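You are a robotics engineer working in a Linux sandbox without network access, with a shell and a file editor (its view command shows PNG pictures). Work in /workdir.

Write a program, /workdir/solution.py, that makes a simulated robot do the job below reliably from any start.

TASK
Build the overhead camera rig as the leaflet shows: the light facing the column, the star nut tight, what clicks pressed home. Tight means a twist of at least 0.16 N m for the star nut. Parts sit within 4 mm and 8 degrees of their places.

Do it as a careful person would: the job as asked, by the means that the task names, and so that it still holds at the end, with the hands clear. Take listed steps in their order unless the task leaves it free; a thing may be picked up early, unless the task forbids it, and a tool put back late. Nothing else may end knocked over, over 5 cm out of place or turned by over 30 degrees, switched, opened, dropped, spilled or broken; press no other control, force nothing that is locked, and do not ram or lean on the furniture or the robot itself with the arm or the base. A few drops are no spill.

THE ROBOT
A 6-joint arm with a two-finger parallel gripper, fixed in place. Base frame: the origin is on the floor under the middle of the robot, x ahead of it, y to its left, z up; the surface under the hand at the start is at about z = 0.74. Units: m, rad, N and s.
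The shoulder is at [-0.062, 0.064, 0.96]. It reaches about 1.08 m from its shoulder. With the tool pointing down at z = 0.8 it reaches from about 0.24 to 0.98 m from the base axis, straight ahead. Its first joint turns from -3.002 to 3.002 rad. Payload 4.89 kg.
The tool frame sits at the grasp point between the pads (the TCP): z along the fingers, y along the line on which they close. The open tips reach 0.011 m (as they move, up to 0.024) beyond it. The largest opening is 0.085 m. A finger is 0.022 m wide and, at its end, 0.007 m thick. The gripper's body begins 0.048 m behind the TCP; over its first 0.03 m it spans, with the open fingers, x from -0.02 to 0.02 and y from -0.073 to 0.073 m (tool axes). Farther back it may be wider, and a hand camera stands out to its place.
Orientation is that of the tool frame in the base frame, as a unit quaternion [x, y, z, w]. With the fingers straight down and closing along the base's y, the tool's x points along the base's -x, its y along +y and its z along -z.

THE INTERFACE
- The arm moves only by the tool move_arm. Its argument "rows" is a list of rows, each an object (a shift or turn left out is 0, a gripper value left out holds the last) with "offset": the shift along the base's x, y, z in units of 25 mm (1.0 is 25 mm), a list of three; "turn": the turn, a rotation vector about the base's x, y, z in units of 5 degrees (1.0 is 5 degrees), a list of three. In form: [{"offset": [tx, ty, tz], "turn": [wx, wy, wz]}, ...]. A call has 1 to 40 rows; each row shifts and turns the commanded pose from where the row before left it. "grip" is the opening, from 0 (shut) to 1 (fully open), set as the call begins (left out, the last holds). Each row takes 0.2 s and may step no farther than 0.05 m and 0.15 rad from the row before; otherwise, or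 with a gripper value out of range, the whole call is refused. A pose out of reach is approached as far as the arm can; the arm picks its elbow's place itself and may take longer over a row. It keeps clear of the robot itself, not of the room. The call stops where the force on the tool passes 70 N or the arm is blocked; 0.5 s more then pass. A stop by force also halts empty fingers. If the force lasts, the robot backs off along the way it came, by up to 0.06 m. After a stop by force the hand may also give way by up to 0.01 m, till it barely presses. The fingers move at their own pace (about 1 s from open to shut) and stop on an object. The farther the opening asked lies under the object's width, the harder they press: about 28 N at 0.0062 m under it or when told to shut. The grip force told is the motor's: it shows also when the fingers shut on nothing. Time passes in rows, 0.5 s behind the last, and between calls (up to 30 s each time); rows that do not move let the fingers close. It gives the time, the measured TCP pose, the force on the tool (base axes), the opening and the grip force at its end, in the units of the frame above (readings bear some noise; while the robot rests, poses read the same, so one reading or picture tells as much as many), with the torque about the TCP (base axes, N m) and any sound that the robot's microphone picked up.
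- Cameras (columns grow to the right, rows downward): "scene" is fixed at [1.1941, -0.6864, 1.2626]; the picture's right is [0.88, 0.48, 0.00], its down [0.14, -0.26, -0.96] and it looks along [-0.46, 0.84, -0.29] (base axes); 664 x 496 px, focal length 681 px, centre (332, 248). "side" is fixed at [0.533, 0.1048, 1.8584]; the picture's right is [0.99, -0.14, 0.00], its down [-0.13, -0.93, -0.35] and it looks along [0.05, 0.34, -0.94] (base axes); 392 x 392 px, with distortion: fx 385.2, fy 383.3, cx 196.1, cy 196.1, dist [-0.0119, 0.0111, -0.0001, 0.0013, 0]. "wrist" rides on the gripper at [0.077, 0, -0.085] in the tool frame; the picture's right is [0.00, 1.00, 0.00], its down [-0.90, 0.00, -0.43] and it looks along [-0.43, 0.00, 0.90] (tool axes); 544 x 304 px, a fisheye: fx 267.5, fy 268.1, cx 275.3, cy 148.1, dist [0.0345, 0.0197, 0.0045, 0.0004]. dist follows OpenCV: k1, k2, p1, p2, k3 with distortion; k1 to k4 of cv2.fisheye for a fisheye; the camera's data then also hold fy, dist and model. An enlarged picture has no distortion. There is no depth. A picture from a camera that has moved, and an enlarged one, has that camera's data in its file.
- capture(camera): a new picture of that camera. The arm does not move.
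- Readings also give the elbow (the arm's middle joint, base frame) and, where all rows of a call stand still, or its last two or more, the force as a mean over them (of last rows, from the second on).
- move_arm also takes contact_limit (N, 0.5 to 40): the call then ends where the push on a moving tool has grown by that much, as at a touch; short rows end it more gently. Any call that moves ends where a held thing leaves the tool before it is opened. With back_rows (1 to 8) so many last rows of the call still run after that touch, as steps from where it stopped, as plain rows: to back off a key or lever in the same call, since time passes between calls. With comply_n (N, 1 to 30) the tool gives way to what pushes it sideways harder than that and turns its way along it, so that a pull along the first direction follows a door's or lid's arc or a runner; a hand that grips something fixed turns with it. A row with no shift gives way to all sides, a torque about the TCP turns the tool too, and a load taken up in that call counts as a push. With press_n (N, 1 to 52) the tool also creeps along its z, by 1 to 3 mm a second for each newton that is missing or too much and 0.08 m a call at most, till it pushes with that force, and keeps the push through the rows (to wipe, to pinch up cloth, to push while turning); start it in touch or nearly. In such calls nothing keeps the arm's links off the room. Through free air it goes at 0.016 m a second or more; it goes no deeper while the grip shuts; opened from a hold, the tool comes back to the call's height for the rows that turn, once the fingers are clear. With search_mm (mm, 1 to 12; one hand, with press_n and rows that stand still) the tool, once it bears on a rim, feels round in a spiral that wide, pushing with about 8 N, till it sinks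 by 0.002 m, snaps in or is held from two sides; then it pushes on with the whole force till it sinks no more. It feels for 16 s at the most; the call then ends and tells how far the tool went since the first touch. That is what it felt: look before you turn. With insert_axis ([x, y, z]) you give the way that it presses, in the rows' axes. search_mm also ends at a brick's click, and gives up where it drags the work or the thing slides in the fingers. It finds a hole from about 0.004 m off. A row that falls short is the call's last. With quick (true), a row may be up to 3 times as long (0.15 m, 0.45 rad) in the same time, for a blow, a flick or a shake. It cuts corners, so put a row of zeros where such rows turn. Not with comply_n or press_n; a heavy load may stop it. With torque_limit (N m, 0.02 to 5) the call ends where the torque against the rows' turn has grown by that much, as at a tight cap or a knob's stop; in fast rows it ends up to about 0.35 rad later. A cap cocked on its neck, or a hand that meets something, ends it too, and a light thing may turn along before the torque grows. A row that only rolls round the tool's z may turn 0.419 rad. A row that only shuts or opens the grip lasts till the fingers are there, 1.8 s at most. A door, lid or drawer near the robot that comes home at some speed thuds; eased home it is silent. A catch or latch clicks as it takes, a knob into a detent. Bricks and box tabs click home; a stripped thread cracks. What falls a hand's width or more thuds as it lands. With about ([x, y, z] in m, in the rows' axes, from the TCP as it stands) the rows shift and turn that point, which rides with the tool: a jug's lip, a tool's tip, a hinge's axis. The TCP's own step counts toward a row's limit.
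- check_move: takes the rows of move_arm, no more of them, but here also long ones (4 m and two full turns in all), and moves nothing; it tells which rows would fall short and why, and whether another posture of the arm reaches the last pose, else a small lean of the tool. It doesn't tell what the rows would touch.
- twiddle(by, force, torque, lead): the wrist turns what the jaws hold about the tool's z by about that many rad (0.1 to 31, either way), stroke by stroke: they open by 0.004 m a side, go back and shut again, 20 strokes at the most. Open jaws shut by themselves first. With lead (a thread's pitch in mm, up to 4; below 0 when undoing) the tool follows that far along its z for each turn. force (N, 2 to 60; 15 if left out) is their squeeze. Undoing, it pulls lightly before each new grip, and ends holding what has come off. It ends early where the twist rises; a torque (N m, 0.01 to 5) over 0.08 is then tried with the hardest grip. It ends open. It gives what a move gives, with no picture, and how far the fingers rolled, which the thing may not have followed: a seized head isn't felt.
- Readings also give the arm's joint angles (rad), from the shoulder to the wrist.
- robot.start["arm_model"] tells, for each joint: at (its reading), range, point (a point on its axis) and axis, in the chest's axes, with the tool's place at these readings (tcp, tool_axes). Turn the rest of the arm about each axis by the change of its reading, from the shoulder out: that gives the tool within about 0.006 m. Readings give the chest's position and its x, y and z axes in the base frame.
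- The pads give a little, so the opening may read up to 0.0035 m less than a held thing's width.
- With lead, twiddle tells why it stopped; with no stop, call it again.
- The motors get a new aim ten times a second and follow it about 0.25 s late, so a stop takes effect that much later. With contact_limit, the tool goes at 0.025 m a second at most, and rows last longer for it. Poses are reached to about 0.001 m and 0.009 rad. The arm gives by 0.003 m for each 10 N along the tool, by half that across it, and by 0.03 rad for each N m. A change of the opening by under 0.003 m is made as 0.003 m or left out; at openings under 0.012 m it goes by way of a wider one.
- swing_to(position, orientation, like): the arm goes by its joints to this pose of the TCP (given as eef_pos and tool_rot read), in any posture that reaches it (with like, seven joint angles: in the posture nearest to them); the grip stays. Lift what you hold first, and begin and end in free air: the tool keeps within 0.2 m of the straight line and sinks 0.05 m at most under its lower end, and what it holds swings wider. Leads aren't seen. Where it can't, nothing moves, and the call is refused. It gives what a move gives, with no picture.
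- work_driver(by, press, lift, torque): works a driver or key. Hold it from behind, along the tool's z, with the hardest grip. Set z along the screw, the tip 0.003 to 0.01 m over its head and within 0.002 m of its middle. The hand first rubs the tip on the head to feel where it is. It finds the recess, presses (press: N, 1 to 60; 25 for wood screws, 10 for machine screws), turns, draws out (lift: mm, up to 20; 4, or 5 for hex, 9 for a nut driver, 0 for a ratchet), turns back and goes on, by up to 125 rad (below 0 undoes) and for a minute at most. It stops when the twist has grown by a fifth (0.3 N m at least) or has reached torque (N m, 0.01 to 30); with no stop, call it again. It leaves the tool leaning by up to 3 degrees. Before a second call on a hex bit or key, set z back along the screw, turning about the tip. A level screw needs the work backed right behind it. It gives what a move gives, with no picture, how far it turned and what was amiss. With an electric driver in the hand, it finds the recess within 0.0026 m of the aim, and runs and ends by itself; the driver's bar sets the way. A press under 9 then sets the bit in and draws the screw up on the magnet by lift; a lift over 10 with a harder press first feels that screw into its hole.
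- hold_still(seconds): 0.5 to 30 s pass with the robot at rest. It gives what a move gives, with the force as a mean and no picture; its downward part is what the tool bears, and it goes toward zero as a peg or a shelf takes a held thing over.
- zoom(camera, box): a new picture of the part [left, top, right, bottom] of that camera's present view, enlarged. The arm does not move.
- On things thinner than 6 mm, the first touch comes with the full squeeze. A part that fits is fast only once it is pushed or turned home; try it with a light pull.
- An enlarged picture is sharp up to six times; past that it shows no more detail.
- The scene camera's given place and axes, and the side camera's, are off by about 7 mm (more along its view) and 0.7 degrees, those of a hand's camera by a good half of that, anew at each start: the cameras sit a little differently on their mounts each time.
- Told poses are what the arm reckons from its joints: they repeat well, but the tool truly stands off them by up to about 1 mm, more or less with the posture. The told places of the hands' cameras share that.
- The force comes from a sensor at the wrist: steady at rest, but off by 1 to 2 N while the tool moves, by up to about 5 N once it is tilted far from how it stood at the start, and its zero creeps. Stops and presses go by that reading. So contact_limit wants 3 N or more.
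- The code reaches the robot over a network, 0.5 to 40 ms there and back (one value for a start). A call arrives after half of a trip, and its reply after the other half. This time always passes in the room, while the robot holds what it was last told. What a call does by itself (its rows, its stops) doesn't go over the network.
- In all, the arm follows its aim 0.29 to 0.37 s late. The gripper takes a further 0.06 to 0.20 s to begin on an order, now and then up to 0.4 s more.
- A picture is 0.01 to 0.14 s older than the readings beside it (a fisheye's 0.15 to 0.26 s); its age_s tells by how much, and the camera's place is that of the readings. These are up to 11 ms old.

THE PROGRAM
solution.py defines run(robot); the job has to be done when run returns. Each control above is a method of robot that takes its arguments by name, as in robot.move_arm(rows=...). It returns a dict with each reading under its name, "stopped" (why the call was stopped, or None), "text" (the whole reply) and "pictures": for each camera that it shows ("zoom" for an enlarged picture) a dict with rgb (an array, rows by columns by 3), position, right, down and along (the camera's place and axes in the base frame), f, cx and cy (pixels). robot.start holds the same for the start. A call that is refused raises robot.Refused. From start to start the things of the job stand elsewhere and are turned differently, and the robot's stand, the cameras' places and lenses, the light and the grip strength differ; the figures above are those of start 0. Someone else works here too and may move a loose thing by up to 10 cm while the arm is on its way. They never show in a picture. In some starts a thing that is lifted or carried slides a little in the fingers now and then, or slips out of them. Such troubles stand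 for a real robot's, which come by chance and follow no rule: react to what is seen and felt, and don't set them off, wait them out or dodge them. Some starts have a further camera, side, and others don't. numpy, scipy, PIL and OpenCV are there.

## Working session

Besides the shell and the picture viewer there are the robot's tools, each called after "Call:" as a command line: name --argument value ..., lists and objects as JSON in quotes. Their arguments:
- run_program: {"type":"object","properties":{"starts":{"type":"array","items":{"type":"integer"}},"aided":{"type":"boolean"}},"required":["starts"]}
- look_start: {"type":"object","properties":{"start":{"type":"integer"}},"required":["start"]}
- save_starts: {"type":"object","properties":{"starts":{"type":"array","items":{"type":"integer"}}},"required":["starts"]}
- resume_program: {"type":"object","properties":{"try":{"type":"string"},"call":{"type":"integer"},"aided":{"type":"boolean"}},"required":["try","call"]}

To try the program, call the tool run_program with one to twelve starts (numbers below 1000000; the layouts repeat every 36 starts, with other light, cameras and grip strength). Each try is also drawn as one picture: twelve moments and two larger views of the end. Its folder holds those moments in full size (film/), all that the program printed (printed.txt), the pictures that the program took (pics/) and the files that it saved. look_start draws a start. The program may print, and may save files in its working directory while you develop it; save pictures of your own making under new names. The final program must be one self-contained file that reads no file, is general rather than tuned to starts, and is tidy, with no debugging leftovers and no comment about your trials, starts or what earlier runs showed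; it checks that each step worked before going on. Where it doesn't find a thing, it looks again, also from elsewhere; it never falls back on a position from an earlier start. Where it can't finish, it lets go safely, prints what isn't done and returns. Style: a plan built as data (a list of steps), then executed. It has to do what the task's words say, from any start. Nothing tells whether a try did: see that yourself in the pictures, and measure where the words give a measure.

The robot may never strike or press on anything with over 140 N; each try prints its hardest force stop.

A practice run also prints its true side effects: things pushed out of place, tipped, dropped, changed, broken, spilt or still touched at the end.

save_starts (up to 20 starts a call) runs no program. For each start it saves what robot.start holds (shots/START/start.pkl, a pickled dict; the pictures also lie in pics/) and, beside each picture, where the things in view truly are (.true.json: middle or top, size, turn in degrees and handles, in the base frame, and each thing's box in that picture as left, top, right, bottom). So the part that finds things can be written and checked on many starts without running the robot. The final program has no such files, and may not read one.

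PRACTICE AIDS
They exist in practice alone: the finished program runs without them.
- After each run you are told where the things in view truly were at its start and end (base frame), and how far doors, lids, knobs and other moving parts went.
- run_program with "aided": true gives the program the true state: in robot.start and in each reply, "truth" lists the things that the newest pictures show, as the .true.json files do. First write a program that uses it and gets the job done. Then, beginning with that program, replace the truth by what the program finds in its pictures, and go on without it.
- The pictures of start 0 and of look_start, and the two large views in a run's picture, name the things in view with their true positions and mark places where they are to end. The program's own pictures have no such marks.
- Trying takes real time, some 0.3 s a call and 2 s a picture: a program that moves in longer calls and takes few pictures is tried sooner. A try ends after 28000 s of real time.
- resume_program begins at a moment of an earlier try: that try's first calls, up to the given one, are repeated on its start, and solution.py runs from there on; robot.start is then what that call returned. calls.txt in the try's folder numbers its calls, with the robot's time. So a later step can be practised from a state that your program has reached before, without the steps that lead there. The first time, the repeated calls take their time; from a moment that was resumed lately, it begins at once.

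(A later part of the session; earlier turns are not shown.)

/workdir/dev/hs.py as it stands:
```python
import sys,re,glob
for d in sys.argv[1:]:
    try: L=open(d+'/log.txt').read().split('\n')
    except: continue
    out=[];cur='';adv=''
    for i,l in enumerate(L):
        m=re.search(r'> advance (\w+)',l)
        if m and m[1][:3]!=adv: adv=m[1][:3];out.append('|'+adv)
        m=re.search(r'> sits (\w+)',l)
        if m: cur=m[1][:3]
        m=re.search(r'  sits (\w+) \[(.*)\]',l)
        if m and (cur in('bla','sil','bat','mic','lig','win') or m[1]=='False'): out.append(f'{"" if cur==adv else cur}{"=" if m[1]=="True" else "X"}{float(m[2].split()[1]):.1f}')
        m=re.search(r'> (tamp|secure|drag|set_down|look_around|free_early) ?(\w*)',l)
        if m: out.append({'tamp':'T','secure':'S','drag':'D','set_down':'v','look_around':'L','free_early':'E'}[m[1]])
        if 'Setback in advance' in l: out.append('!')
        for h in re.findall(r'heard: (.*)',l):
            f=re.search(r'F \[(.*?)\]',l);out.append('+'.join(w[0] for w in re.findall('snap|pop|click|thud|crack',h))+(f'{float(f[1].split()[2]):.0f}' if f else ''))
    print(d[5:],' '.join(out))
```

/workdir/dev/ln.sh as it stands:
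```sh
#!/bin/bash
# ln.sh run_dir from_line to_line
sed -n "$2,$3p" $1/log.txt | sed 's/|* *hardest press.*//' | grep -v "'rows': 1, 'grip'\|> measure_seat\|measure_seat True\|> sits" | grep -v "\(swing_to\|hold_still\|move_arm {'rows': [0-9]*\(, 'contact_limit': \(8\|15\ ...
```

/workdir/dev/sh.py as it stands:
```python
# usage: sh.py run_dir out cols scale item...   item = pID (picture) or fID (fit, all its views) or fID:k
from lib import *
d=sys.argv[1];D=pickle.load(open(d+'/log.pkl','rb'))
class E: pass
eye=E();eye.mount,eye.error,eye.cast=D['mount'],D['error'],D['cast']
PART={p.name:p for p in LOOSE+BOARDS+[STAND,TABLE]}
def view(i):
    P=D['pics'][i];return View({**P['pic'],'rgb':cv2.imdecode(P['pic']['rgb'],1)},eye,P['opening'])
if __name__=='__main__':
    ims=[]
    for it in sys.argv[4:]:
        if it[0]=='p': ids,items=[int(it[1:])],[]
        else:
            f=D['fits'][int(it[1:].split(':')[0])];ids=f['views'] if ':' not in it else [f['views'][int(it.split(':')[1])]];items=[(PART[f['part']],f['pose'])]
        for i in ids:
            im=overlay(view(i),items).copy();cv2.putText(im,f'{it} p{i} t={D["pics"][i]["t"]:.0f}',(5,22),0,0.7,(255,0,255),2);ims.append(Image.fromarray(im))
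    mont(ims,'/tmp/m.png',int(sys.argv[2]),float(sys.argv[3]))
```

```bash
cd /workdir; python3 dev/hs.py runs/038_*; d=runs/038_start44; a=$(grep -n "> advance camera" $d/log.txt | head -1 | cut -d: -f1); W=190 dev/ln.sh $d $a $((a+190)) | grep -v " fit \(1[0-9][0-9]\) \(boom\|camera\)" | cut -c1-170 | head -130
```

```text
038_start37 |bla E D s16 =1.0 |sil s15 =0.9 |boo v |sta p-0 s0 p-0 S s5 |cou |cam D v |bat L s19 =0.2 |mic s17 =0.8 |win T s0 =-0.2 |lig s7 =0.7 bat=0.8 win=-0.3
038_start42 |bla s18 =1.0 |sil s18 =0.1 |boo |sta p0 s-0 p1 S s18 |cou |cam |bat =2.2 T s23 =0.1 |mic v s16 =0.9 |win T s0 =-0.6 |lig s6 =0.8 bat=0.5 win=-0.1
038_start44 |bla E v E v s15 =1.1 |sil s16 =0.0 |boo |sta p0 s0 p-1 S s14 |cou |cam |bat v v v v v v ! v ! v v v v v v v v v v v v v v v
038_start45 |bla s15 =1.4 |sil s16 =0.3 |boo |sta v p0 s0 p-0 S s13 |cou |cam |bat s18 =0.1 |mic s16 =1.2 |win T s1 =-0.3 |lig s11 =1.1 bat=0.1 win=0.2
038_start49 |bla E v s15 =1.1 |sil s17 =0.3 |boo |sta v p-0 s0 p-0 s-0 p-0 S s13 |cou |cam |bat =1.9 T s19 =0.3 |mic s17 =0.7 |win T s1 =-0.9 |lig s16 =0.5 bat=0.3 win=0.5
038_start50 |bla ! L s21 =1.0 |sil s19 =0.3 |boo |sta t-0 ! L L D L L D ! D L L D ! L L v v p-0 s-0 p-0 s-0 p-0 S s17 |cou |cam ! |bat s21 =-0.0 |mic s11 =0.7 |win T s4 =-0.2 |lig v s12 =0.4 bat=0.7 win=0.0
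038_start52 |bla v s16 =1.4 |sil s17 =0.2 |boo |sta v p0 s0 p1 s0 p1 S s18 |cou |cam |bat p12 s+s17 =0.3 |mic v s18 =0.9 |win T s6 =0.2 |lig s5 =0.6 bat=1.4 win=0.6
038_start72 |bla s22 =1.1 |sil s15 =0.6 |boo |sta p-0 s1 p0 S s16 |cou |cam |bat s18 =0.3 |mic s13 =1.2 |win T s10 =0.4 |lig s15 =0.6 bat=-0.1 win=-1.1
 808.7 > advance camera #388
 820.7 fit 70 boom [67,68] q=0.52 n=331 moved [-0 -0 0.] [0 -0 0.] at [479.07 386.71 947.18] tilt 1.8
 820.7 follow boom True [-0.08 0.22 0.3]
 820.7 > locate camera #395
 834.6 fit 71 camera [69,70] q=0.76 n=406 moved [0.32 -0.96 0.72] [-3.03 -0.26 -0.17] at [749.41 338.15 779.71] tilt 0.1
 834.6 fit 72 camera [69,70] q=0.74 n=406 moved [0.11 -0.07 0.13] [0.02 -0.01 0.02] at [749.52 338.09 779.84] tilt 0.1
 834.6 transfer camera 1.98 w 0.044 z [0.26 -0 -0.97] at [-4.08 0 60.24] stop None
 834.6 > take camera #402
 849.1 fit 73 camera [69,70,71] q=0.74 n=600 moved [-0.61 -0.47 0.07] [0.04 0.01 -0.] at [748.9 337.62 779.92] tilt 0.1
 849.1 fit 74 camera [71] q=0.68 n=194 moved [0.02 -0.09 0.09] [0.11 0.03 -0.01] at [748.93 337.53 780.01] tilt 0.2
 857.8 fit 75 camera [72] q=0.69 n=131 moved [0 0 0.] [-0 0 0.] at [749.72 338.14 805.32] tilt 0.6
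 857.8 load 2 N moved [0.23 -0.99 -0.06] [-0.2 -0.46 -0.29]
 857.8 > line_up camera #413
 869.7 fit 76 camera [73] q=0.71 n=130 moved [0 -0 -0.] [0 0 0.] at [414.55 442.86 979.05] tilt 2.0
 869.7 load 1.8 N moved [0.06 -0.04 0.03] [0.05 -0.2 0.]
 869.7 fit 77 boom [73] q=0.58 n=129 moved [0.63 -0.46 -0.28] [0.06 0.03 0.03] at [479.7 386.25 946.91] tilt 1.9
 872.1 > lower camera #421
 874.8 #422 {10,cl: 4} [417.9 439.3 989.4] F [0.8 0.9 -1.2] w 0.044 29.4 
 877.5 #423 {10,cl: 4} [416.9 439.1 970.5] F [0.9 0.9 -0.7] w 0.044 29.7 
 877.5 height -1.7 0 0
 877.5 > press camera #423
 877.5 height -0 0 0
 890.2 fit 78 boom [74,75] q=0.37 n=182 moved [0 0.01 -0.] [-0 -0 -0.] at [478.82 387.23 945.53] tilt 1.1
 890.2 follow boom True [-0.89 0.97 -1.38]
 890.2 fit 79 camera [74,75] q=0.71 n=374 moved [0.46 0.19 0.02] [-1.04 0.31 0.02] at [414.03 443.51 940.42] tilt 0.0
 890.2 sits True [0.48 0.02 1.09 0.03]
 890.2 = state 7 call 432
 890.2 > advance battery #432
 899.3 follow boom True [-0.04 -0.8 -0.69]
 899.3 fit 80 camera [76,77] q=0.40 n=371 moved [-0 -0 0.] [0 -0 0.] at [414.13 442.03 940.13] tilt 0.1
 899.3 follow camera True [0.1 -1.48 -0.29]
 899.3 > locate battery #438
 912.2 fit 81 battery [78,79] q=0.80 n=208 moved [1.55 0.99 -0.55] [0.06 -0.71 -0.44] at [359.12 508.22 778.64] tilt 90.8
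 912.2 fit 82 battery [78,79] q=0.82 n=250 moved [0.01 -0.01 -0.01] [-0.01 -0.01 0.] at [359.36 508.44 778.59] tilt 89.9
 912.2 transfer battery 7.05 w 0.03 z [-0.87 0 0.5] at [11.53 0 7.34] stop (array([-322.78,-206.22,29.]),array([1.,0.,-0.]))
 912.2 > take battery #446
 927.1 fit 83 battery [78,79,80] q=0.84 n=397 moved [-0.95 0.03 0.38] [-0.04 0.13 -0.08] at [358.41 508.47 778.96] tilt 90.0
 927.1 fit 84 battery [80] q=0.80 n=133 moved [-0.65 -0.63 0.37] [-0.7 0.69 0.07] at [357.76 507.84 779.33] tilt 91.0
 935.3 fit 85 battery [81] q=0.81 n=84 moved [0 -0 0.] [-0 -0 0.] at [358.73 508.75 804.14] tilt 90.4
 935.3 load 0.7 N moved [-0.45 -0.24 -0.06] [-0.06 0.37 -0.18]
 935.3 > set_down #457
 944.5 fit 86 battery [82] q=0.83 n=84 moved [0 0 -0.] [0 -0 0.] at [221.32 646.52 793.38] tilt 90.2
 944.5 load 2.4 N moved [1.34 1.16 -0.35] [-0.35 0.06 -0.25]
 949.9 #464 {15,cl: 3} [218.9 647.7 781.] F [-0.3 -1.2 -0.1] w 0.03 30 STOP12 
 952.9 = state 8 call 466
 952.9 > advance battery #466
 965.5 follow boom True [-0.47 0.5 0.36]
 965.5 fit 87 camera [83,84] q=0.50 n=337 moved [0 -0 0.] [0 0 0.] at [413.97 443.21 939.95] tilt 0.1
 965.5 follow camera True [-0.16 1.18 -0.18]
 965.5 > locate battery #474
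 977.8 fit 88 battery [85,86] q=0.84 n=294 moved [-0.32 -0.62 -0.42] [0.44 0.02 0.17] at [219.37 645.1 768.45] tilt 90.6
 977.8 fit 89 battery [85,86] q=0.76 n=281 moved [0.09 0.73 -0.17] [-0.18 0.09 -0.45] at [219.46 645.83 768.28] tilt 89.6
 977.8 transfer battery 5.56 w 0.03 z [-1 0 -0.] at [8.32 0 14.] stop (array([-315.,-203.,29.]),array([1.,0.,0.]))
 977.8 > take battery #481
 988.1 fit 90 battery [85,86,87] q=0.78 n=459 moved [-0.16 0.2 0.01] [0.1 -0.07 -0.19] at [219.3 646.03 768.29] tilt 89.5
 988.1 fit 91 battery [87] q=0.78 n=178 moved [0.02 0.1 0.18] [0.02 -0.1 -0.03] at [219.31 646.13 768.47] tilt 89.5
 996.5 fit 92 battery [88] q=0.64 n=79 moved [0 -0 -0.] [0 0 0.] at [219.36 645.05 792.8] tilt 89.1
 996.5 load 0.5 N moved [-0.99 0.07 0.68] [0.23 0.37 -0.17]
 996.5 > set_down #492
1003.4 fit 93 battery [89] q=0.82 n=77 moved [0 -0 0.] [0 0 -0.] at [220.5 644.69 794.44] tilt 90.3
1003.4 load 0.7 N moved [-0.79 0 -0.27] [-0.03 -0.17 0.01]
1009.2 #498 {15,cl: 3} [216.8 642.8 776.5] F [0.2 0.3 0.7] w 0.03 30 STOP13 
1012.2 = state 9 call 500
1012.2 > advance battery #500
1027.3 follow boom True [0.55 -0.26 -0.03]
1027.3 fit 94 camera [90,91] q=0.39 n=390 moved [0 -0 0.] [0 0 0.] at [414.01 442.38 940.2] tilt 0.2
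1027.3 follow camera True [0.04 -0.82 0.25]
1027.3 > locate battery #508
1038.9 fit 95 battery [92,93] q=0.83 n=216 moved [-0.44 -0.75 0.32] [0.54 -0.15 0.49] at [219.59 645.23 768.23] tilt 90.4
1038.9 fit 96 battery [92,93] q=0.77 n=240 moved [-0.03 -0.05 -0.13] [0.06 0.06 -0.07] at [220.05 645.57 767.98] tilt 89.9
1038.9 transfer battery 5.7 w 0.03 z [-0.97 0 -0.26] at [12.86 0 17.45] stop (array([-315.,-203.,29.]),array([1.,0.,0.]))
1038.9 > take battery #515
1051.2 fit 97 battery [92,93,94] q=0.77 n=391 moved [-0.25 -0.09 0.64] [0.02 -0.07 0.09] at [219.8 645.49 768.61] tilt 89.8
1051.2 fit 98 battery [94] q=0.70 n=115 moved [-0.01 -0.03 1.26] [0.82 -0.72 0.12] at [219.79 645.46 769.87] tilt 88.7
1059.4 fit 99 battery [95] q=0.77 n=79 moved [-0 0 0.] [0 0 0.] at [218.68 644.79 795.9] tilt 88.8
1059.4 load 0.7 N moved [1.54 0.31 -1.96] [0.33 -0.98 -0.57]
1059.4 > set_down #525
1069.5 fit 100 battery [96] q=0.69 n=81 moved [0 -0 -0.] [-0 0 0.] at [219.99 645.42 792.43] tilt 90.3
1069.5 load -0.7 N moved [0.45 0.44 2.02] [0.03 0.36 -0.2]
1074.8 #532 {15,cl: 3} [213.6 638.4 781.9] F [-0.1 0.9 1.6] w 0.03 29.6 STOP12 
1077.6 = state 10 call 534
1077.6 > advance battery #534
1091.3 follow boom True [0.18 -0.02 -0.3]
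1091.3 follow camera True [-0.04 0.26 -0.05]
1091.3 > locate battery #542
1104.1 fit 102 battery [99,100] q=0.81 n=168 moved [-0.29 -0.23 -0.12] [0.29 -0.45 -0.02] at [219.93 644.34 769.04] tilt 90.4
1104.1 fit 103 battery [99,100] q=0.72 n=312 moved [0.5 0.46 -0.32] [-0.25 -0.03 -0.41] at [220.43 644.8 768.72] tilt 89.7
1104.1 transfer battery 5.58 w 0.03 z [-1 0 -0.] at [8.32 0 14.] stop (array([-315.,-203.,29.]),array([1.,0.,0.]))
1104.1 > take battery #549
1118 fit 104 battery [99,100,101] q=0.76 n=490 moved [0.11 -0.22 -0.18] [0.03 0.18 -0.01] at [220.54 644.58 768.55] tilt 89.8
1118 fit 105 battery [101] q=0.77 n=179 moved [0.08 0.08 0.23] [-0.05 0.16 -0.] at [220.62 644.66 768.78] tilt 90.0
1126.5 fit 106 battery [102] q=0.68 n=73 moved [0 0 0.] [0 0 0.] at [221.34 645.54 796.27] tilt 90.5
1126.5 load 0.7 N moved [1.46 -0.05 -2.52] [0.25 -0.7 -0.28]
1126.5 > set_down #560
1134.9 fit 107 battery [103] q=0.74 n=47 moved [-0 0 -0.] [-0 0 -0.] at [211.63 637.99 781.98] tilt 79.3
1134.9 load -6.9 N moved [11.86 0.38 14.65] [0.03 10.97 0.21]
1139.7 fit 108 battery [104] q=0.76 n=110 moved [0 -0 -0.] [0 0 0.] at [231.55 655.38 784.15] tilt 102.7
1139.7 load 0.1 N moved [-12.75 -1.41 11.95] [-0.18 -12.87 -0.34]
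1143.1 fit 109 battery [105] q=0.76 n=110 moved [0 -0 0.] [0 0 -0.] at [219.92 645.37 794.32] tilt 90.1
1143.1 load 0.8 N moved [0.16 -0.07 -0.4] [-0.11 -0 0.08]
1148.3 #573 {15,cl: 3} [219.7 644.9 802.3] F [-0.1 0.3 0.7] w 0.03 29.8 STOP10 
1150.9 = state 11 call 575
1150.9 > advance battery #575
1168.2 follow boom True [0 0.44 0.52]
1168.2 follow camera True [0.13 0.29 0.1]
1168.2 > locate battery #584
1177.8 fit 111 battery [108,109] q=0.83 n=277 moved [0.38 -0.33 -1.89] [0.53 -0.63 -0.43] at [220.8 644.61 768.93] tilt 90.8
1177.8 fit 112 battery [108,109] q=0.75 n=293 moved [0.06 -0.09 -0.22] [0.09 -0.07 -0.04] at [221.36 644.94 768.24] tilt 89.8
1177.8 transfer battery 5.7 w 0.03 z [-0.97 0 0.26] at [12.86 0 10.55] stop (array([-315.,-203.,29.]),array([1.,0.,0.]))
1177.8 > take battery #590
1188.1 fit 113 battery [108,109,110] q=0.79 n=499 moved [-0.33 0.46 0.26] [-0.13 0.01 0.1] at [221.03 645.41 768.5] tilt 89.9
1188.1 fit 114 battery [110] q=0.78 n=153 moved [0.1 0.09 0.67] [-0.15 0.06 0.12] at [221.13 645.5 769.16] tilt 90.0
1196.4 fit 115 battery [111] q=0.76 n=72 moved [-0 -0 -0.] [0 -0 -0.] at [219.94 644.28 791.66] tilt 89.3
1196.4 load 0.9 N moved [-2.03 -0.01 1.77] [-0.05 0.57 0.11]
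1196.4 > set_down #601
1206.5 fit 116 battery [112] q=0.67 n=109 moved [-0 0 -0.] [-0 -0 0.] at [222.07 649.83 768.62] tilt 88.9
1206.5 load -9.1 N moved [-11.67 0.84 28.26] [0.22 1.59 -0.71]
1211.5 fit 117 battery [113] q=0.67 n=115 moved [-0 0 0.] [0 0 0.] at [219.48 646.14 793.88] tilt 90.1
```

View /workdir/runs/038_start44/film.png

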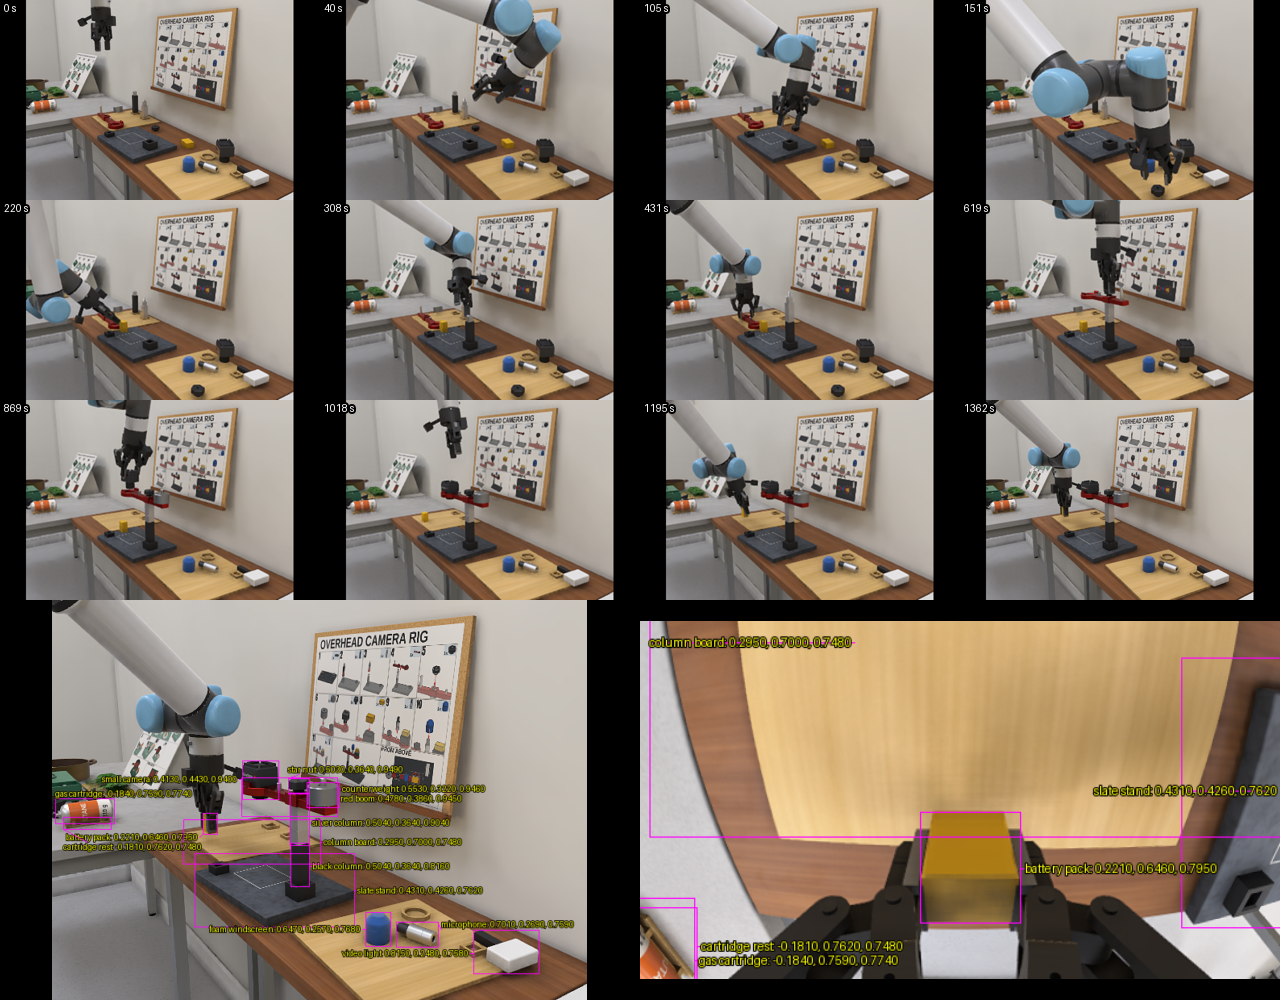

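```bash
cd /workdir; d=runs/038_start44; a=$(grep -n "> set_down  #560" $d/log.txt | head -1 | cut -d: -f1); sed -n "$((a-8)),$((a+12))p" $d/log.txt | sed 's/  */ /g' | cut -c1-220; echo ...; a=$(grep -n "> set_down  #601" $d/log.txt | head -1 | cut -d: -f1); sed -n "$((a-8)),$((a+75))p" $d/log.txt | sed 's/  */ /g' | cut -c1-200; python3 dev/sh.py $d 4 0.5 f106 f107 f108 f109 f115 f116 f117 f118
```

```text
1118.0 fit 104 battery [99, 100, 101] q=0.76 n=490 moved [ 0.11 -0.22 -0.18] [ 0.03 0.18 -0.01] at [220.54 644.58 768.55] tilt 89.8
1118.0 fit 105 battery [101] q=0.77 n=179 moved [0.08 0.08 0.23] [-0.05 0.16 -0. ] at [220.62 644.66 768.78] tilt 90.0
1119.1 #555 move_arm {'rows': 1} [222.4 646.9 821.2] F [ 0.3 -0.3 0.1] M [0.04, 0.04, 0.02] w 0.0448 0.1 
1122.2 #556 move_arm {'rows': 12, 'contact_limit': 6} [221.9 647. 776.2] F [-0.1 0.6 0.2] M [-0.07, -0.01, 0.02] w 0.0448 0.0 
1123.5 #557 move_arm {'rows': 1, 'grip': 0.0} [221.9 647. 776.3] F [-0.3 0.1 0.7] M [0.01, -0.02, 0.01] w 0.03 29.8 
1125.5 #558 move_arm {'rows': 6, 'contact_limit': 15} [221.7 646.9 801.6] F [ 0. 0.1 -0.6] M [-0.02, 0.01, -0.01] w 0.03 29.8 
1126.5 fit 106 battery [102] q=0.68 n=73 moved [0. 0. 0.] [0. 0. 0.] at [221.34 645.54 796.27] tilt 90.5
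1126.5 load 0.7 N moved [ 1.46 -0.05 -2.52] [ 0.25 -0.7 -0.28]
1126.5 > set_down #560
1134.9 fit 107 battery [103] q=0.74 n=47 moved [-0. 0. -0.] [-0. 0. -0.] at [211.63 637.99 781.98] tilt 79.3
1134.9 load -6.9 N moved [11.86 0.38 14.65] [ 0.03 10.97 0.21]
1136.7 #564 move_arm {'rows': 3, 'contact_limit': 8} [221.2 643.3 809.4] F [ 0. -0.3 -0.7] M [0.04, 0.0, 0.0] w 0.03 29.5 
1139.7 fit 108 battery [104] q=0.76 n=110 moved [ 0. -0. -0.] [0. 0. 0.] at [231.55 655.38 784.15] tilt 102.7
1139.7 load 0.1 N moved [-12.75 -1.41 11.95] [ -0.18 -12.87 -0.34]
1143.1 fit 109 battery [105] q=0.76 n=110 moved [ 0. -0. 0.] [ 0. 0. -0.] at [219.92 645.37 794.32] tilt 90.1
1143.1 load 0.8 N moved [ 0.16 -0.07 -0.4 ] [-0.11 -0. 0.08]
1144.8 #571 move_arm {'rows': 3} [218.4 645. 809.1] F [-0.1 -0.1 -0.3] M [0.03, 0.0, 0.02] w 0.03 29.1 
1145.7 #572 move_arm {'rows': 1} [219.4 645.2 807.8] F [-0.4 0.2 -0.6] M [-0.02, -0.06, 0.02] w 0.03 29.7 
1148.3 #573 move_arm {'rows': 15, 'contact_limit': 3} [219.7 644.9 802.3] F [-0.1 0.3 0.7] M [0.05, 0.0, 0.02] w 0.03 29.8 stopped in row 10: the force on the tool changed by as much as was asked 
1149.6 #574 move_arm {'rows': 1, 'grip': 0.518} [219.2 644.5 802.1] F [0. 0. 0.3] M [0.02, 0.0, 0.02] w 0.044 0.0 
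1150.9 #575 move_arm {'rows': 3} [220. 645.4 837.5] F [-0.2 0.2 -0.1] M [-0.03, -0.04, -0.01] w 0.044 0.1 
...
1188.1 fit 113 battery [108, 109, 110] q=0.79 n=499 moved [-0.33 0.46 0.26] [-0.13 0.01 0.1 ] at [221.03 645.41 768.5 ] tilt 89.9
1188.1 fit 114 battery [110] q=0.78 n=153 moved [0.1 0.09 0.67] [-0.15 0.06 0.12] at [221.13 645.5 769.16] tilt 90.0
1189.2 #596 move_arm {'rows': 1} [213.4 637.4 822. ] F [-0.7 0.9 0.6] M [-0.15, -0.08, -0.03] w 0.0444 0.1 
1192.1 #597 move_arm {'rows': 11, 'contact_limit': 6} [220.8 645.1 781. ] F [-0.6 0.9 0.2] M [-0.13, -0.07, -0.02] w 0.0444 0.1 
1193.4 #598 move_arm {'rows': 1, 'grip': 0.0} [220.8 644.9 781.1] F [-0.5 1.1 0.9] M [-0.14, -0.04, -0.04] w 0.03 30.0 
1195.3 #599 move_arm {'rows': 6, 'contact_limit': 15} [220.8 644.8 806. ] F [-0.7 0.8 -0.3] M [-0.12, -0.07, -0.05] w 0.03 29.6 
1196.4 fit 115 battery [111] q=0.76 n=72 moved [-0. -0. -0.] [ 0. -0. -0.] at [219.94 644.28 791.66] tilt 89.3
1196.4 load 0.9 N moved [-2.03 -0.01 1.77] [-0.05 0.57 0.11]
1196.4 > set_down #601
1206.5 fit 116 battery [112] q=0.67 n=109 moved [-0. 0. -0.] [-0. -0. 0.] at [222.07 649.83 768.62] tilt 88.9
1206.5 load -9.1 N moved [-11.67 0.84 28.26] [ 0.22 1.59 -0.71]
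1208.7 #606 move_arm {'rows': 5, 'contact_limit': 8} [222.3 644.7 833.1] F [ 0. -0.5 -1.5] M [0.07, 0.03, -0.02] w 0.03 29.8 
1211.5 fit 117 battery [113] q=0.67 n=115 moved [-0. 0. 0.] [0. 0. 0.] at [219.48 646.14 793.88] tilt 90.1
1211.5 load 1.7 N moved [-0.2 0.55 0.29] [-0.42 -0.37 -0.6 ]
1213.2 #610 move_arm {'rows': 3} [215.1 640. 821.9] F [ 0.3 -0.3 -1.3] M [0.04, 0.05, 0.0] w 0.03 30.1 
1214.2 #611 move_arm {'rows': 1} [216. 640.2 822.6] F [ 0.4 -0.6 -1.3] M [0.1, 0.07, -0.02] w 0.03 29.8 
1217.6 #612 move_arm {'rows': 15, 'contact_limit': 3} [215.5 640.1 813.4] F [ 0.8 -0.8 -0.3] M [0.12, 0.09, -0.01] w 0.03 30.1 stopped in row 14: the force on the tool changed by as much as was asked 
1218.9 #613 move_arm {'rows': 1, 'grip': 0.518} [215.5 640.1 813.4] F [ 0.3 -1. -0.4] M [0.16, 0.05, -0.01] w 0.0448 0.0 
1220.2 #614 move_arm {'rows': 3} [221.1 646. 847.2] F [ 0.2 -0.7 -1.1] M [0.09, 0.04, -0.03] w 0.0448 0.0 
1220.2 = state 12 call 614
1220.2 > advance battery #614
1220.2 > measure_seat battery #614
1221.8 #615 move_arm {'rows': 1, 'grip': 1.0} [220.9 645.9 847.6] F [ 0.6 -0.5 -0.7] M [0.08, 0.1, -0.03] w 0.0848 0.1 
1234.9 follow boom True [-0.03 -0.21 -0.26]
1234.9 fit 118 camera [114, 115] q=0.49 n=404 moved [ 0. -0. 0.] [0. 0. 0.] at [414.12 442.53 940.06] tilt 0.1
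1234.9 follow camera True [ 0.01 -0.4 -0.19]
1234.9 measure_seat True
1234.9 > locate battery #622
1245.4 fit 119 battery [116, 117] q=0.82 n=247 moved [ 0.06 -0.5 0.43] [0.68 0.29 1.47] at [219.84 644.4 768.49] tilt 90.3
1245.4 fit 120 battery [116, 117] q=0.76 n=317 moved [0.05 0. 0.08] [ 0.06 -0. 0.08] at [220.19 644.56 768.58] tilt 89.6
1245.4 transfer battery 5.7 w 0.03 z [-0.97 0. -0.26] at [12.86 0. 17.45] stop (array([-315., -203., 29.]), array([1., 0., 0.]))
1245.4 > take battery #628
1250.3 #629 move_arm {'rows': 1, 'grip': 0.518} [236. 634.7 827.7] F [ 0.8 -0.2 -0.3] M [0.07, 0.13, 0.01] w 0.044 0.1 
1255.3 fit 121 battery [116, 117, 118] q=0.77 n=434 moved [-0.1 -0.09 0.37] [ 0.05 -0.14 0.06] at [220.09 644.47 768.95] tilt 89.5
1255.3 fit 122 battery [118] q=0.74 n=116 moved [0.22 0.11 0.77] [ 0.94 -1.16 0.12] at [220.31 644.58 769.72] tilt 88.0
1256.4 #634 move_arm {'rows': 1} [231.9 656.6 820.5] F [-0.2 -0.6 -0.2] M [0.11, -0.02, 0.01] w 0.044 0.1 
1259.3 #635 move_arm {'rows': 11, 'contact_limit': 6} [224. 648.5 781.6] F [ 0.2 -0.6 -0.2] M [0.11, 0.02, 0.0] w 0.044 0.1 
1260.6 #636 move_arm {'rows': 1, 'grip': 0.0} [224. 648.5 781.7] F [ 0.1 -0.4 0. ] M [0.08, 0.03, 0.01] w 0.03 29.6 
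1262.5 #637 move_arm {'rows': 6, 'contact_limit': 15} [224.2 648.8 806.7] F [ 0.8 -0.8 -1.2] M [0.11, 0.13, -0.04] w 0.03 29.8 
1263.6 fit 123 battery [119] q=0.78 n=78 moved [-0. 0. 0.] [-0. 0. 0.] at [219.69 644.1 796.05] tilt 88.8
1263.6 load 0.8 N moved [ 1.3 0.04 -1.73] [ 0.13 -0.65 -0.14]
1263.6 > set_down #639
1273.8 fit 124 battery [120] q=0.70 n=87 moved [ 0. -0. -0.] [0. 0. 0.] at [220.34 645.89 781.98] tilt 90.6
1273.8 load -0.6 N moved [-2.73 0.37 11.45] [ 0.29 0.87 -0.07]
1277.0 fit 125 battery [121] q=0.73 n=88 moved [ 0. 0. -0.] [-0. -0. -0.] at [219.41 644.5 793.75] tilt 90.5
1277.0 load -0.5 N moved [-0.52 -0.04 0.69] [-0.21 0.15 0.25]
1278.7 #647 move_arm {'rows': 3} [215.2 641.2 800.3] F [-0.4 0.9 0.1] M [-0.15, -0.03, -0.01] w 0.03 30.0 
1279.6 #648 move_arm {'rows': 1} [215.1 641.3 800.2] F [-1.1 1. 0. ] M [-0.14, -0.12, -0.03] w 0.03 30.4 
1283.4 #649 move_arm {'rows': 15, 'contact_limit': 3} [215.3 641.3 788.1] F [-0.2 0.9 1.5] M [-0.06, -0.02, -0.01] w 0.03 30.1 stopped in row 15: the force on the tool changed by as much as was asked 
1284.7 #650 move_arm {'rows': 1, 'grip': 0.518} [215.3 641.3 788.1] F [-0.1 0.6 1. ] M [-0.1, 0.03, 0.0] w 0.044 0.1 
1286.2 #651 move_arm {'rows': 4} [208.2 633.9 824.4] F [-0.2 0.9 0.8] M [-0.14, 0.0, -0.03] w 0.044 0.1 
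1286.2 ! Setback in advance the battery gets no nearer to its place
1286.2 = state 13 call 651
1286.2 > advance battery #651
1286.2 > measure_seat battery #651
1287.8 #652 move_arm {'rows': 1, 'grip': 1.0} [208.2 633.9 824.4] F [-0.3 0.9 0.7] M [-0.14, -0.01, -0.04] w 0.0852 0.1 
1300.0 follow boom True [-0.13 -0.29 -0.23]
1300.0 fit 126 camera [122, 123] q=0.43 n=387 moved [-0. -0. -0.] [ 0. -0. 0.] at [413.84 442.54 940.08] tilt 0.3
1300.0 follow camera True [-0.28 0.01 0.02]
1300.0 measure_seat True
1300.0 > locate battery #659
1312.8 fit 127 battery [124, 125] q=0.81 n=169 moved [0.6 0.78 3.98] [ 0.1 -0.01 0.34] at [220.8 646.38 768.81] tilt 90.4
1312.8 fit 128 battery [124, 125] q=0.72 n=313 moved [ 0.51 0.46 -0.29] [-0.24 -0.02 -0.39] at [221.31 646.84 768.52] tilt 89.7
1312.8 transfer battery 5.82 w 0.03 z [-1. 0. -0.] at [ 8.32 0. 14. ] stop (array([-315., -203., 29.]), array([1., 0., 0.]))
1312.8 > take battery #666
1318.1 #667 move_arm {'rows': 1, 'grip': 0.518} [220.1 636.4 827.1] F [ 0.4 -0.4 -0.4] M [0.08, 0.08, 0.0] w 0.0436 0.1 
1321.1 fit 129 battery [124, 125, 126] q=0.74 n=444 moved [-0.3 -0.27 0.49] [ 0.15 -0.02 0.05] at [221.01 646.56 769.01] tilt 89.6
1321.1 fit 130 battery [126] q=0.75 n=130 moved [-0.01 -0.01 0.5 ] [ 0.89 -0.8 0.05] at [221. 646.56 769.51] tilt 88.4
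1322.1 #671 move_arm {'rows': 1} [222.9 648.9 821.8] F [-0.2 0.3 0.2] M [-0.02, -0.03, 0.03] w 0.0436 0.0 
1325.3 #672 move_arm {'rows': 12, 'contact_limit': 6} [223.2 649.3 776.8] F [-0.1 0. -0.1] M [0.02, -0.01, 0.02] w 0.0436 0.1 
1326.6 #673 move_arm {'rows': 1, 'grip': 0.0} [223.2 649.3 776.8] F [-0.1 0.2 0.2] M [-0.02, -0.02, 0.03] w 0.03 30.1 
1328.5 #674 move_arm {'rows': 6, 'contact_limit': 15} [223.1 649. 802.6] F [ 0. 0.1 -0.5] M [0.01, 0.0, -0.01] w 0.03 30.2 
1329.5 fit 131 battery [127] q=0.83 n=72 moved [ 0. -0. -0.] [-0. 0. 0.] at [221.66 647.07 793.59] tilt 91.1
1329.5 load 0.5 N moved [-1.02 -0.04 1.13] [-0.03 1.51 -0.1 ]
1329.5 > set_down #676
1338.0 fit 132 battery [128] q=0.64 n=72 moved [0. 0. 0.] [0. 0. 0.] at [223.91 649.73 801.89] tilt 86.8
1338.0 load 0.2 N moved [ 6.27 0.05 -8.47] [ 0.26 -3.05 -0.1 ]
1338.0 ! Setback in set_down the battery cannot be put there as it is held
1338.0 ! Setback in advance the battery cannot be put there as it is held
1338.0 = state 14 call 679
1339.4 > set_down #680
1339.4 ! Setback in set_down the battery cannot be put there as it is held
1339.4 = state 15 call 680
1341.1 > set_down #681
```

View /tmp/m.png

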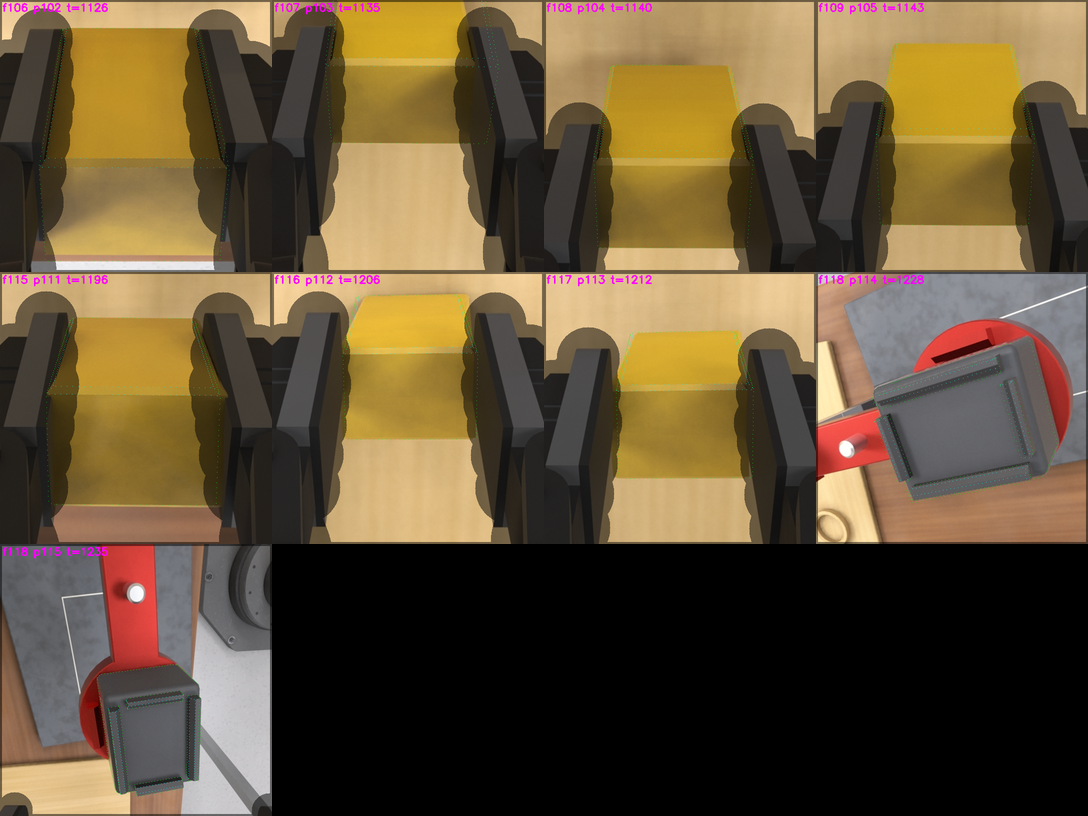

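```bash
cd /workdir; wc -l dev/[a-j]_*.py dev/head.py; cat dev/head.py dev/a_geo.py dev/b_arm.py
```

```text
    84 dev/a_geo.py
    98 dev/b_arm.py
   169 dev/c_shape.py
   189 dev/d_parts.py
   356 dev/e_vision.py
   299 dev/f_motion.py
   199 dev/g_bench.py
   178 dev/h_plan.py
   235 dev/i_eyes.py
   492 dev/j_job.py
    12 dev/head.py
  2311 total
"""Builds the overhead camera rig: finds each part with the hand camera, seats it, and checks that it sits."""
import re
from collections import namedtuple
from copy import copy
from functools import cache, cached_property
from itertools import product

import cv2
import numpy as np
from scipy.spatial.transform import Rotation


# ---------------------------------------------------------------- geometry

MM = 0.001
X, Y, Z = np.eye(3)


def unit(v):
    v = np.asarray(v, float)
    return v / (np.linalg.norm(v, axis=-1, keepdims=True) + 1e-12)


def pose(rot=None, at=(0, 0, 0)):
    """4x4 transform(s) from rotation matrices and positions."""
    rot, at = np.eye(3) if rot is None else np.asarray(rot), np.asarray(at, float)
    T = np.zeros(np.broadcast_shapes(rot.shape[:-2], at.shape[:-1]) + (4, 4))
    T[..., :3, :3], T[..., :3, 3], T[..., 3, 3] = rot, at, 1
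    return T


def spin(axis, angle):
    """Rotation matrix (or matrices) about an axis."""
    vec = np.asarray(angle, float)[..., None] * np.asarray(axis, float)
    size = np.linalg.norm(vec, axis=-1)[..., None, None]
    cross = np.cross(np.eye(3), vec[..., None, :])
    return np.eye(3) + np.sinc(size / np.pi) * cross + np.sinc(size / 2 / np.pi) ** 2 / 2 * cross @ cross


def turned(axis, degrees):
    return pose(spin(axis, np.radians(degrees)))


def shifted(T, offset):
    T = np.array(T)
    T[..., :3, 3] += offset
    return T


def inv(T):
    rot = np.swapaxes(T[..., :3, :3], -1, -2)
    return pose(rot, -np.einsum('...ij,...j->...i', rot, T[..., :3, 3]))


def carry(T, points):
    """Points (n, 3) through one transform, or through a stack of them."""
    return points @ np.swapaxes(T[..., :3, :3], -1, -2) + T[..., None, :3, 3]


def rotvec(rot):
    return Rotation.from_matrix(rot).as_rotvec()


def nudged(T, step):
    """T moved by a small step (shift, turn) given in its own axes."""
    return T @ pose(Rotation.from_rotvec(step[3:]).as_matrix(), step[:3])


def apart(A, B):
    """Distance and angle between two poses."""
    return np.linalg.norm(A[:3, 3] - B[:3, 3]), np.linalg.norm(rotvec(A[:3, :3] @ B[:3, :3].T))


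def steps_between(poses):
    """The shifts and turns that lead from each pose to the next."""
    return np.diff(poses[:, :3, 3], axis=0), rotvec(poses[1:, :3, :3] @ poses[:-1, :3, :3].transpose(0, 2, 1))


def frame(z, x_hint):
    """Rotation with the given z axis and its x axis as near the hint as it can be."""
    z = unit(z)
    x = unit(x_hint - z * np.sum(z * x_hint, axis=-1, keepdims=True))
    return np.stack(np.broadcast_arrays(x, np.cross(z, x), z), axis=-1)


def grid(xs, ys, zs):
    return np.stack(np.meshgrid(xs, ys, zs), axis=-1).reshape(-1, 3)


def ramp(values, low, high):
    return np.clip((values - low) / (high - low), 0, 1)


def angle_between(a, b):
    return np.arccos(np.clip(np.sum(unit(a) * unit(b), axis=-1), -1, 1))

# ---------------------------------------------------------------- the arm

UPPER_ARM, FOREARM, WRIST_SIDE, WRIST_STEP, HAND_LENGTH = 0.425, 0.392, 0.134, 0.100, 0.242
TOOL_AT_ZERO = np.array([[-1., 0, 0], [0, 0, 1], [0, 1, 0]])
FULL_OPENING = 0.085
MAST_SIDE = -1.82  # past this angle of the first joint the upright arm meets the mast on its stand


def tip_reach(opening):
    """How far the finger tips stand beyond the TCP at an opening."""
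    return 0.024 - 0.05715 + np.sqrt(0.05715 ** 2 - np.maximum(np.asarray(opening) / 2 - 0.0062, 0) ** 2)


def finger_balls(opening):
    """The fingers and their links as balls (x, y, z, radius) in the tool frame."""
    half, tip = opening / 2 / MM, tip_reach(opening) / MM
    balls = [(x, half + 3.5, tip - z, 3.5) for x in (-8, 0, 8) for z in (3, 9, 16, 24, 32)]
    balls += [(x, half + 9.5, tip - z, 4.5) for x in (-3.5, 3.5) for z in (10, 17, 25, 33)]
    balls += [(x, half + y, tip - z, 8) for x in (-7, 7) for y, z in ((9, 44), (25, 51))]
    knee, hip = np.array([half + 25, tip - 51]), np.array([55 + half * 0.28, -65 - half * 0.55])
    balls += [(x, *(knee + (hip - knee) * t), 9) for x in (-10, 10) for t in (0.35, 0.7, 1)]
    balls += [(x, 13 + (half - 4) * t, -78 + (tip + 34) * t, 8) for x in (-11, 11) for t in (0.4, 0.7)]
    balls = np.array(balls) * MM
    return np.vstack([balls, balls * (1, -1, 1, 1)])


HAND_BALLS = MM * np.array(
    [(0, y, -66, 17) for y in (-14, 0, 14)] + [(0, y, -87, 22) for y in (-40, -20, 0, 20, 40)]
    + [(0, 0, z, 41) for z in range(-125, -200, -20)] + [(0, 0, z, 52) for z in range(-210, -280, -20)]
    + [(-42, 0, z, 20) for z in (-98, -112)] + [(83, 0, -102, 23), (58, 0, -117, 12)])
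OUTER_BALLS = HAND_BALLS[[3, 7, 8, 10, 16, 17, 18]]  # those that may fold onto the forearm


class Arm:
    """Closed-form kinematics of the six joints."""

    def __init__(self, start):
        model = start['arm_model']
        self.base = np.add(start['chest position'], model['point'][0])
        self.low, self.high = np.delete(model['range'], 2, axis=0).T

    def links(self, q):
        """Tool pose, and the elbow, the two wrist points and the sideways axis."""
        q = np.asarray(q)
        heading, bend = spin(Z, q[..., 0]), q[..., 1] + q[..., 2]
        ahead, side = heading[..., 0], heading[..., 1]
        elbow = self.base + UPPER_ARM * (np.sin(q[..., 1:2]) * ahead + np.cos(q[..., 1:2]) * Z)
        wrist = elbow + FOREARM * (np.sin(bend)[..., None] * ahead + np.cos(bend)[..., None] * Z)
        pitched = heading @ spin(Y, bend - q[..., 3])
        centre = wrist + WRIST_SIDE * side + WRIST_STEP * pitched[..., 0]
        rot = pitched @ spin(X, -q[..., 4]) @ spin(Y, q[..., 5]) @ TOOL_AT_ZERO
        return pose(rot, centre + HAND_LENGTH * rot[..., 2]), elbow, wrist, centre, side

    def tool(self, q):
        return self.links(q)[0]

    def joints(self, T):
        """Joint angles for tool poses, with the elbow up and the wrist on the side on which it starts; NaN out of reach."""
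        w = T[..., :3, 3] - HAND_LENGTH * T[..., :3, 2] - self.base
        radius = np.hypot(w[..., 0], w[..., 1])
        with np.errstate(invalid='ignore'):
            q0 = np.arctan2(w[..., 1], w[..., 0]) - np.arcsin(WRIST_SIDE / radius)
            M = spin(Z, -np.nan_to_num(q0)) @ T[..., :3, :3] @ TOOL_AT_ZERO.T
            q4 = np.arccos(np.clip(M[..., 1, 1], -1, 1))
            pitch = np.arctan2(-M[..., 0, 1], -M[..., 2, 1])
            q5 = np.arctan2(-M[..., 1, 0], M[..., 1, 2])
            out = np.sqrt(radius ** 2 - WRIST_SIDE ** 2) - WRIST_STEP * np.cos(pitch)
            up = w[..., 2] + WRIST_STEP * np.sin(pitch)
            q2 = np.arccos((out ** 2 + up ** 2 - UPPER_ARM ** 2 - FOREARM ** 2) / (2 * UPPER_ARM * FOREARM))
            q1 = np.arctan2(out, up) - np.arctan2(FOREARM * np.sin(q2), UPPER_ARM + FOREARM * np.cos(q2))
            q3 = (q1 + q2 - pitch - self.low[3] + 0.1) % (2 * np.pi) + self.low[3] - 0.1
        return np.stack([q0, q1, q2, q3, q4, q5], axis=-1)

    def slack(self, q):
        """How far a posture is from joint ends, singular postures and the robot's body (rad); negative if it cannot be used."""
        ends = np.minimum(q - self.low, self.high - q).min(axis=-1) - 0.03
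        straight = np.minimum(q[..., 2] - 0.25, np.sin(q[..., 4]) - 0.25)
        body = np.minimum(q[..., 0] - MAST_SIDE + 0.08 * ramp(q[..., 1], 0.1, 0.4), 2.7 - q[..., 2])
        return np.nan_to_num(np.min([ends, straight, body], axis=0), nan=-1)

    def forearm_gap(self, q, points):
        """How far points (..., n, 3) keep from the forearm in each posture."""
        _, elbow, wrist, _, _ = self.links(q)
        along, offsets = (wrist - elbow)[..., None, :], points - elbow[..., None, :]
        share = np.clip((offsets * along).sum(axis=-1) / FOREARM ** 2, 0, 1)
        return np.linalg.norm(offsets - share[..., None] * along, axis=-1) - (0.07 - 0.012 * share)

    def gap(self, q, world):
        """How far the arm and the hand's body keep from the world, and the hand from the forearm, less a margin."""
        T, elbow, wrist, centre, side = self.links(q)
        corner = wrist + WRIST_SIDE * side
        chain = [(elbow + (wrist - elbow) * t, 0.078 - 0.01 * t) for t in np.linspace(0, 1, 9)]
        chain += [(wrist + side * s, 0.066) for s in (-0.035, 0.035, 0.07)] + [(wrist + side * 0.1, 0.06)]
        chain += [(corner + (centre - corner) * t, 0.055) for t in (-0.3, 0.1, 0.45, 0.75)]
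        centres = np.concatenate([np.stack([c for c, _ in chain], axis=-2), carry(T, HAND_BALLS[:, :3])], axis=-2)
        gaps = world.distance(centres, 0.12) - np.r_[[r for _, r in chain], HAND_BALLS[:, 3]]
        own = self.forearm_gap(q, carry(T, OUTER_BALLS[:, :3])) - OUTER_BALLS[:, 3]
        return np.minimum(gaps.min(axis=-1) - 4 * MM, own.min(axis=-1) - 16 * MM)
```

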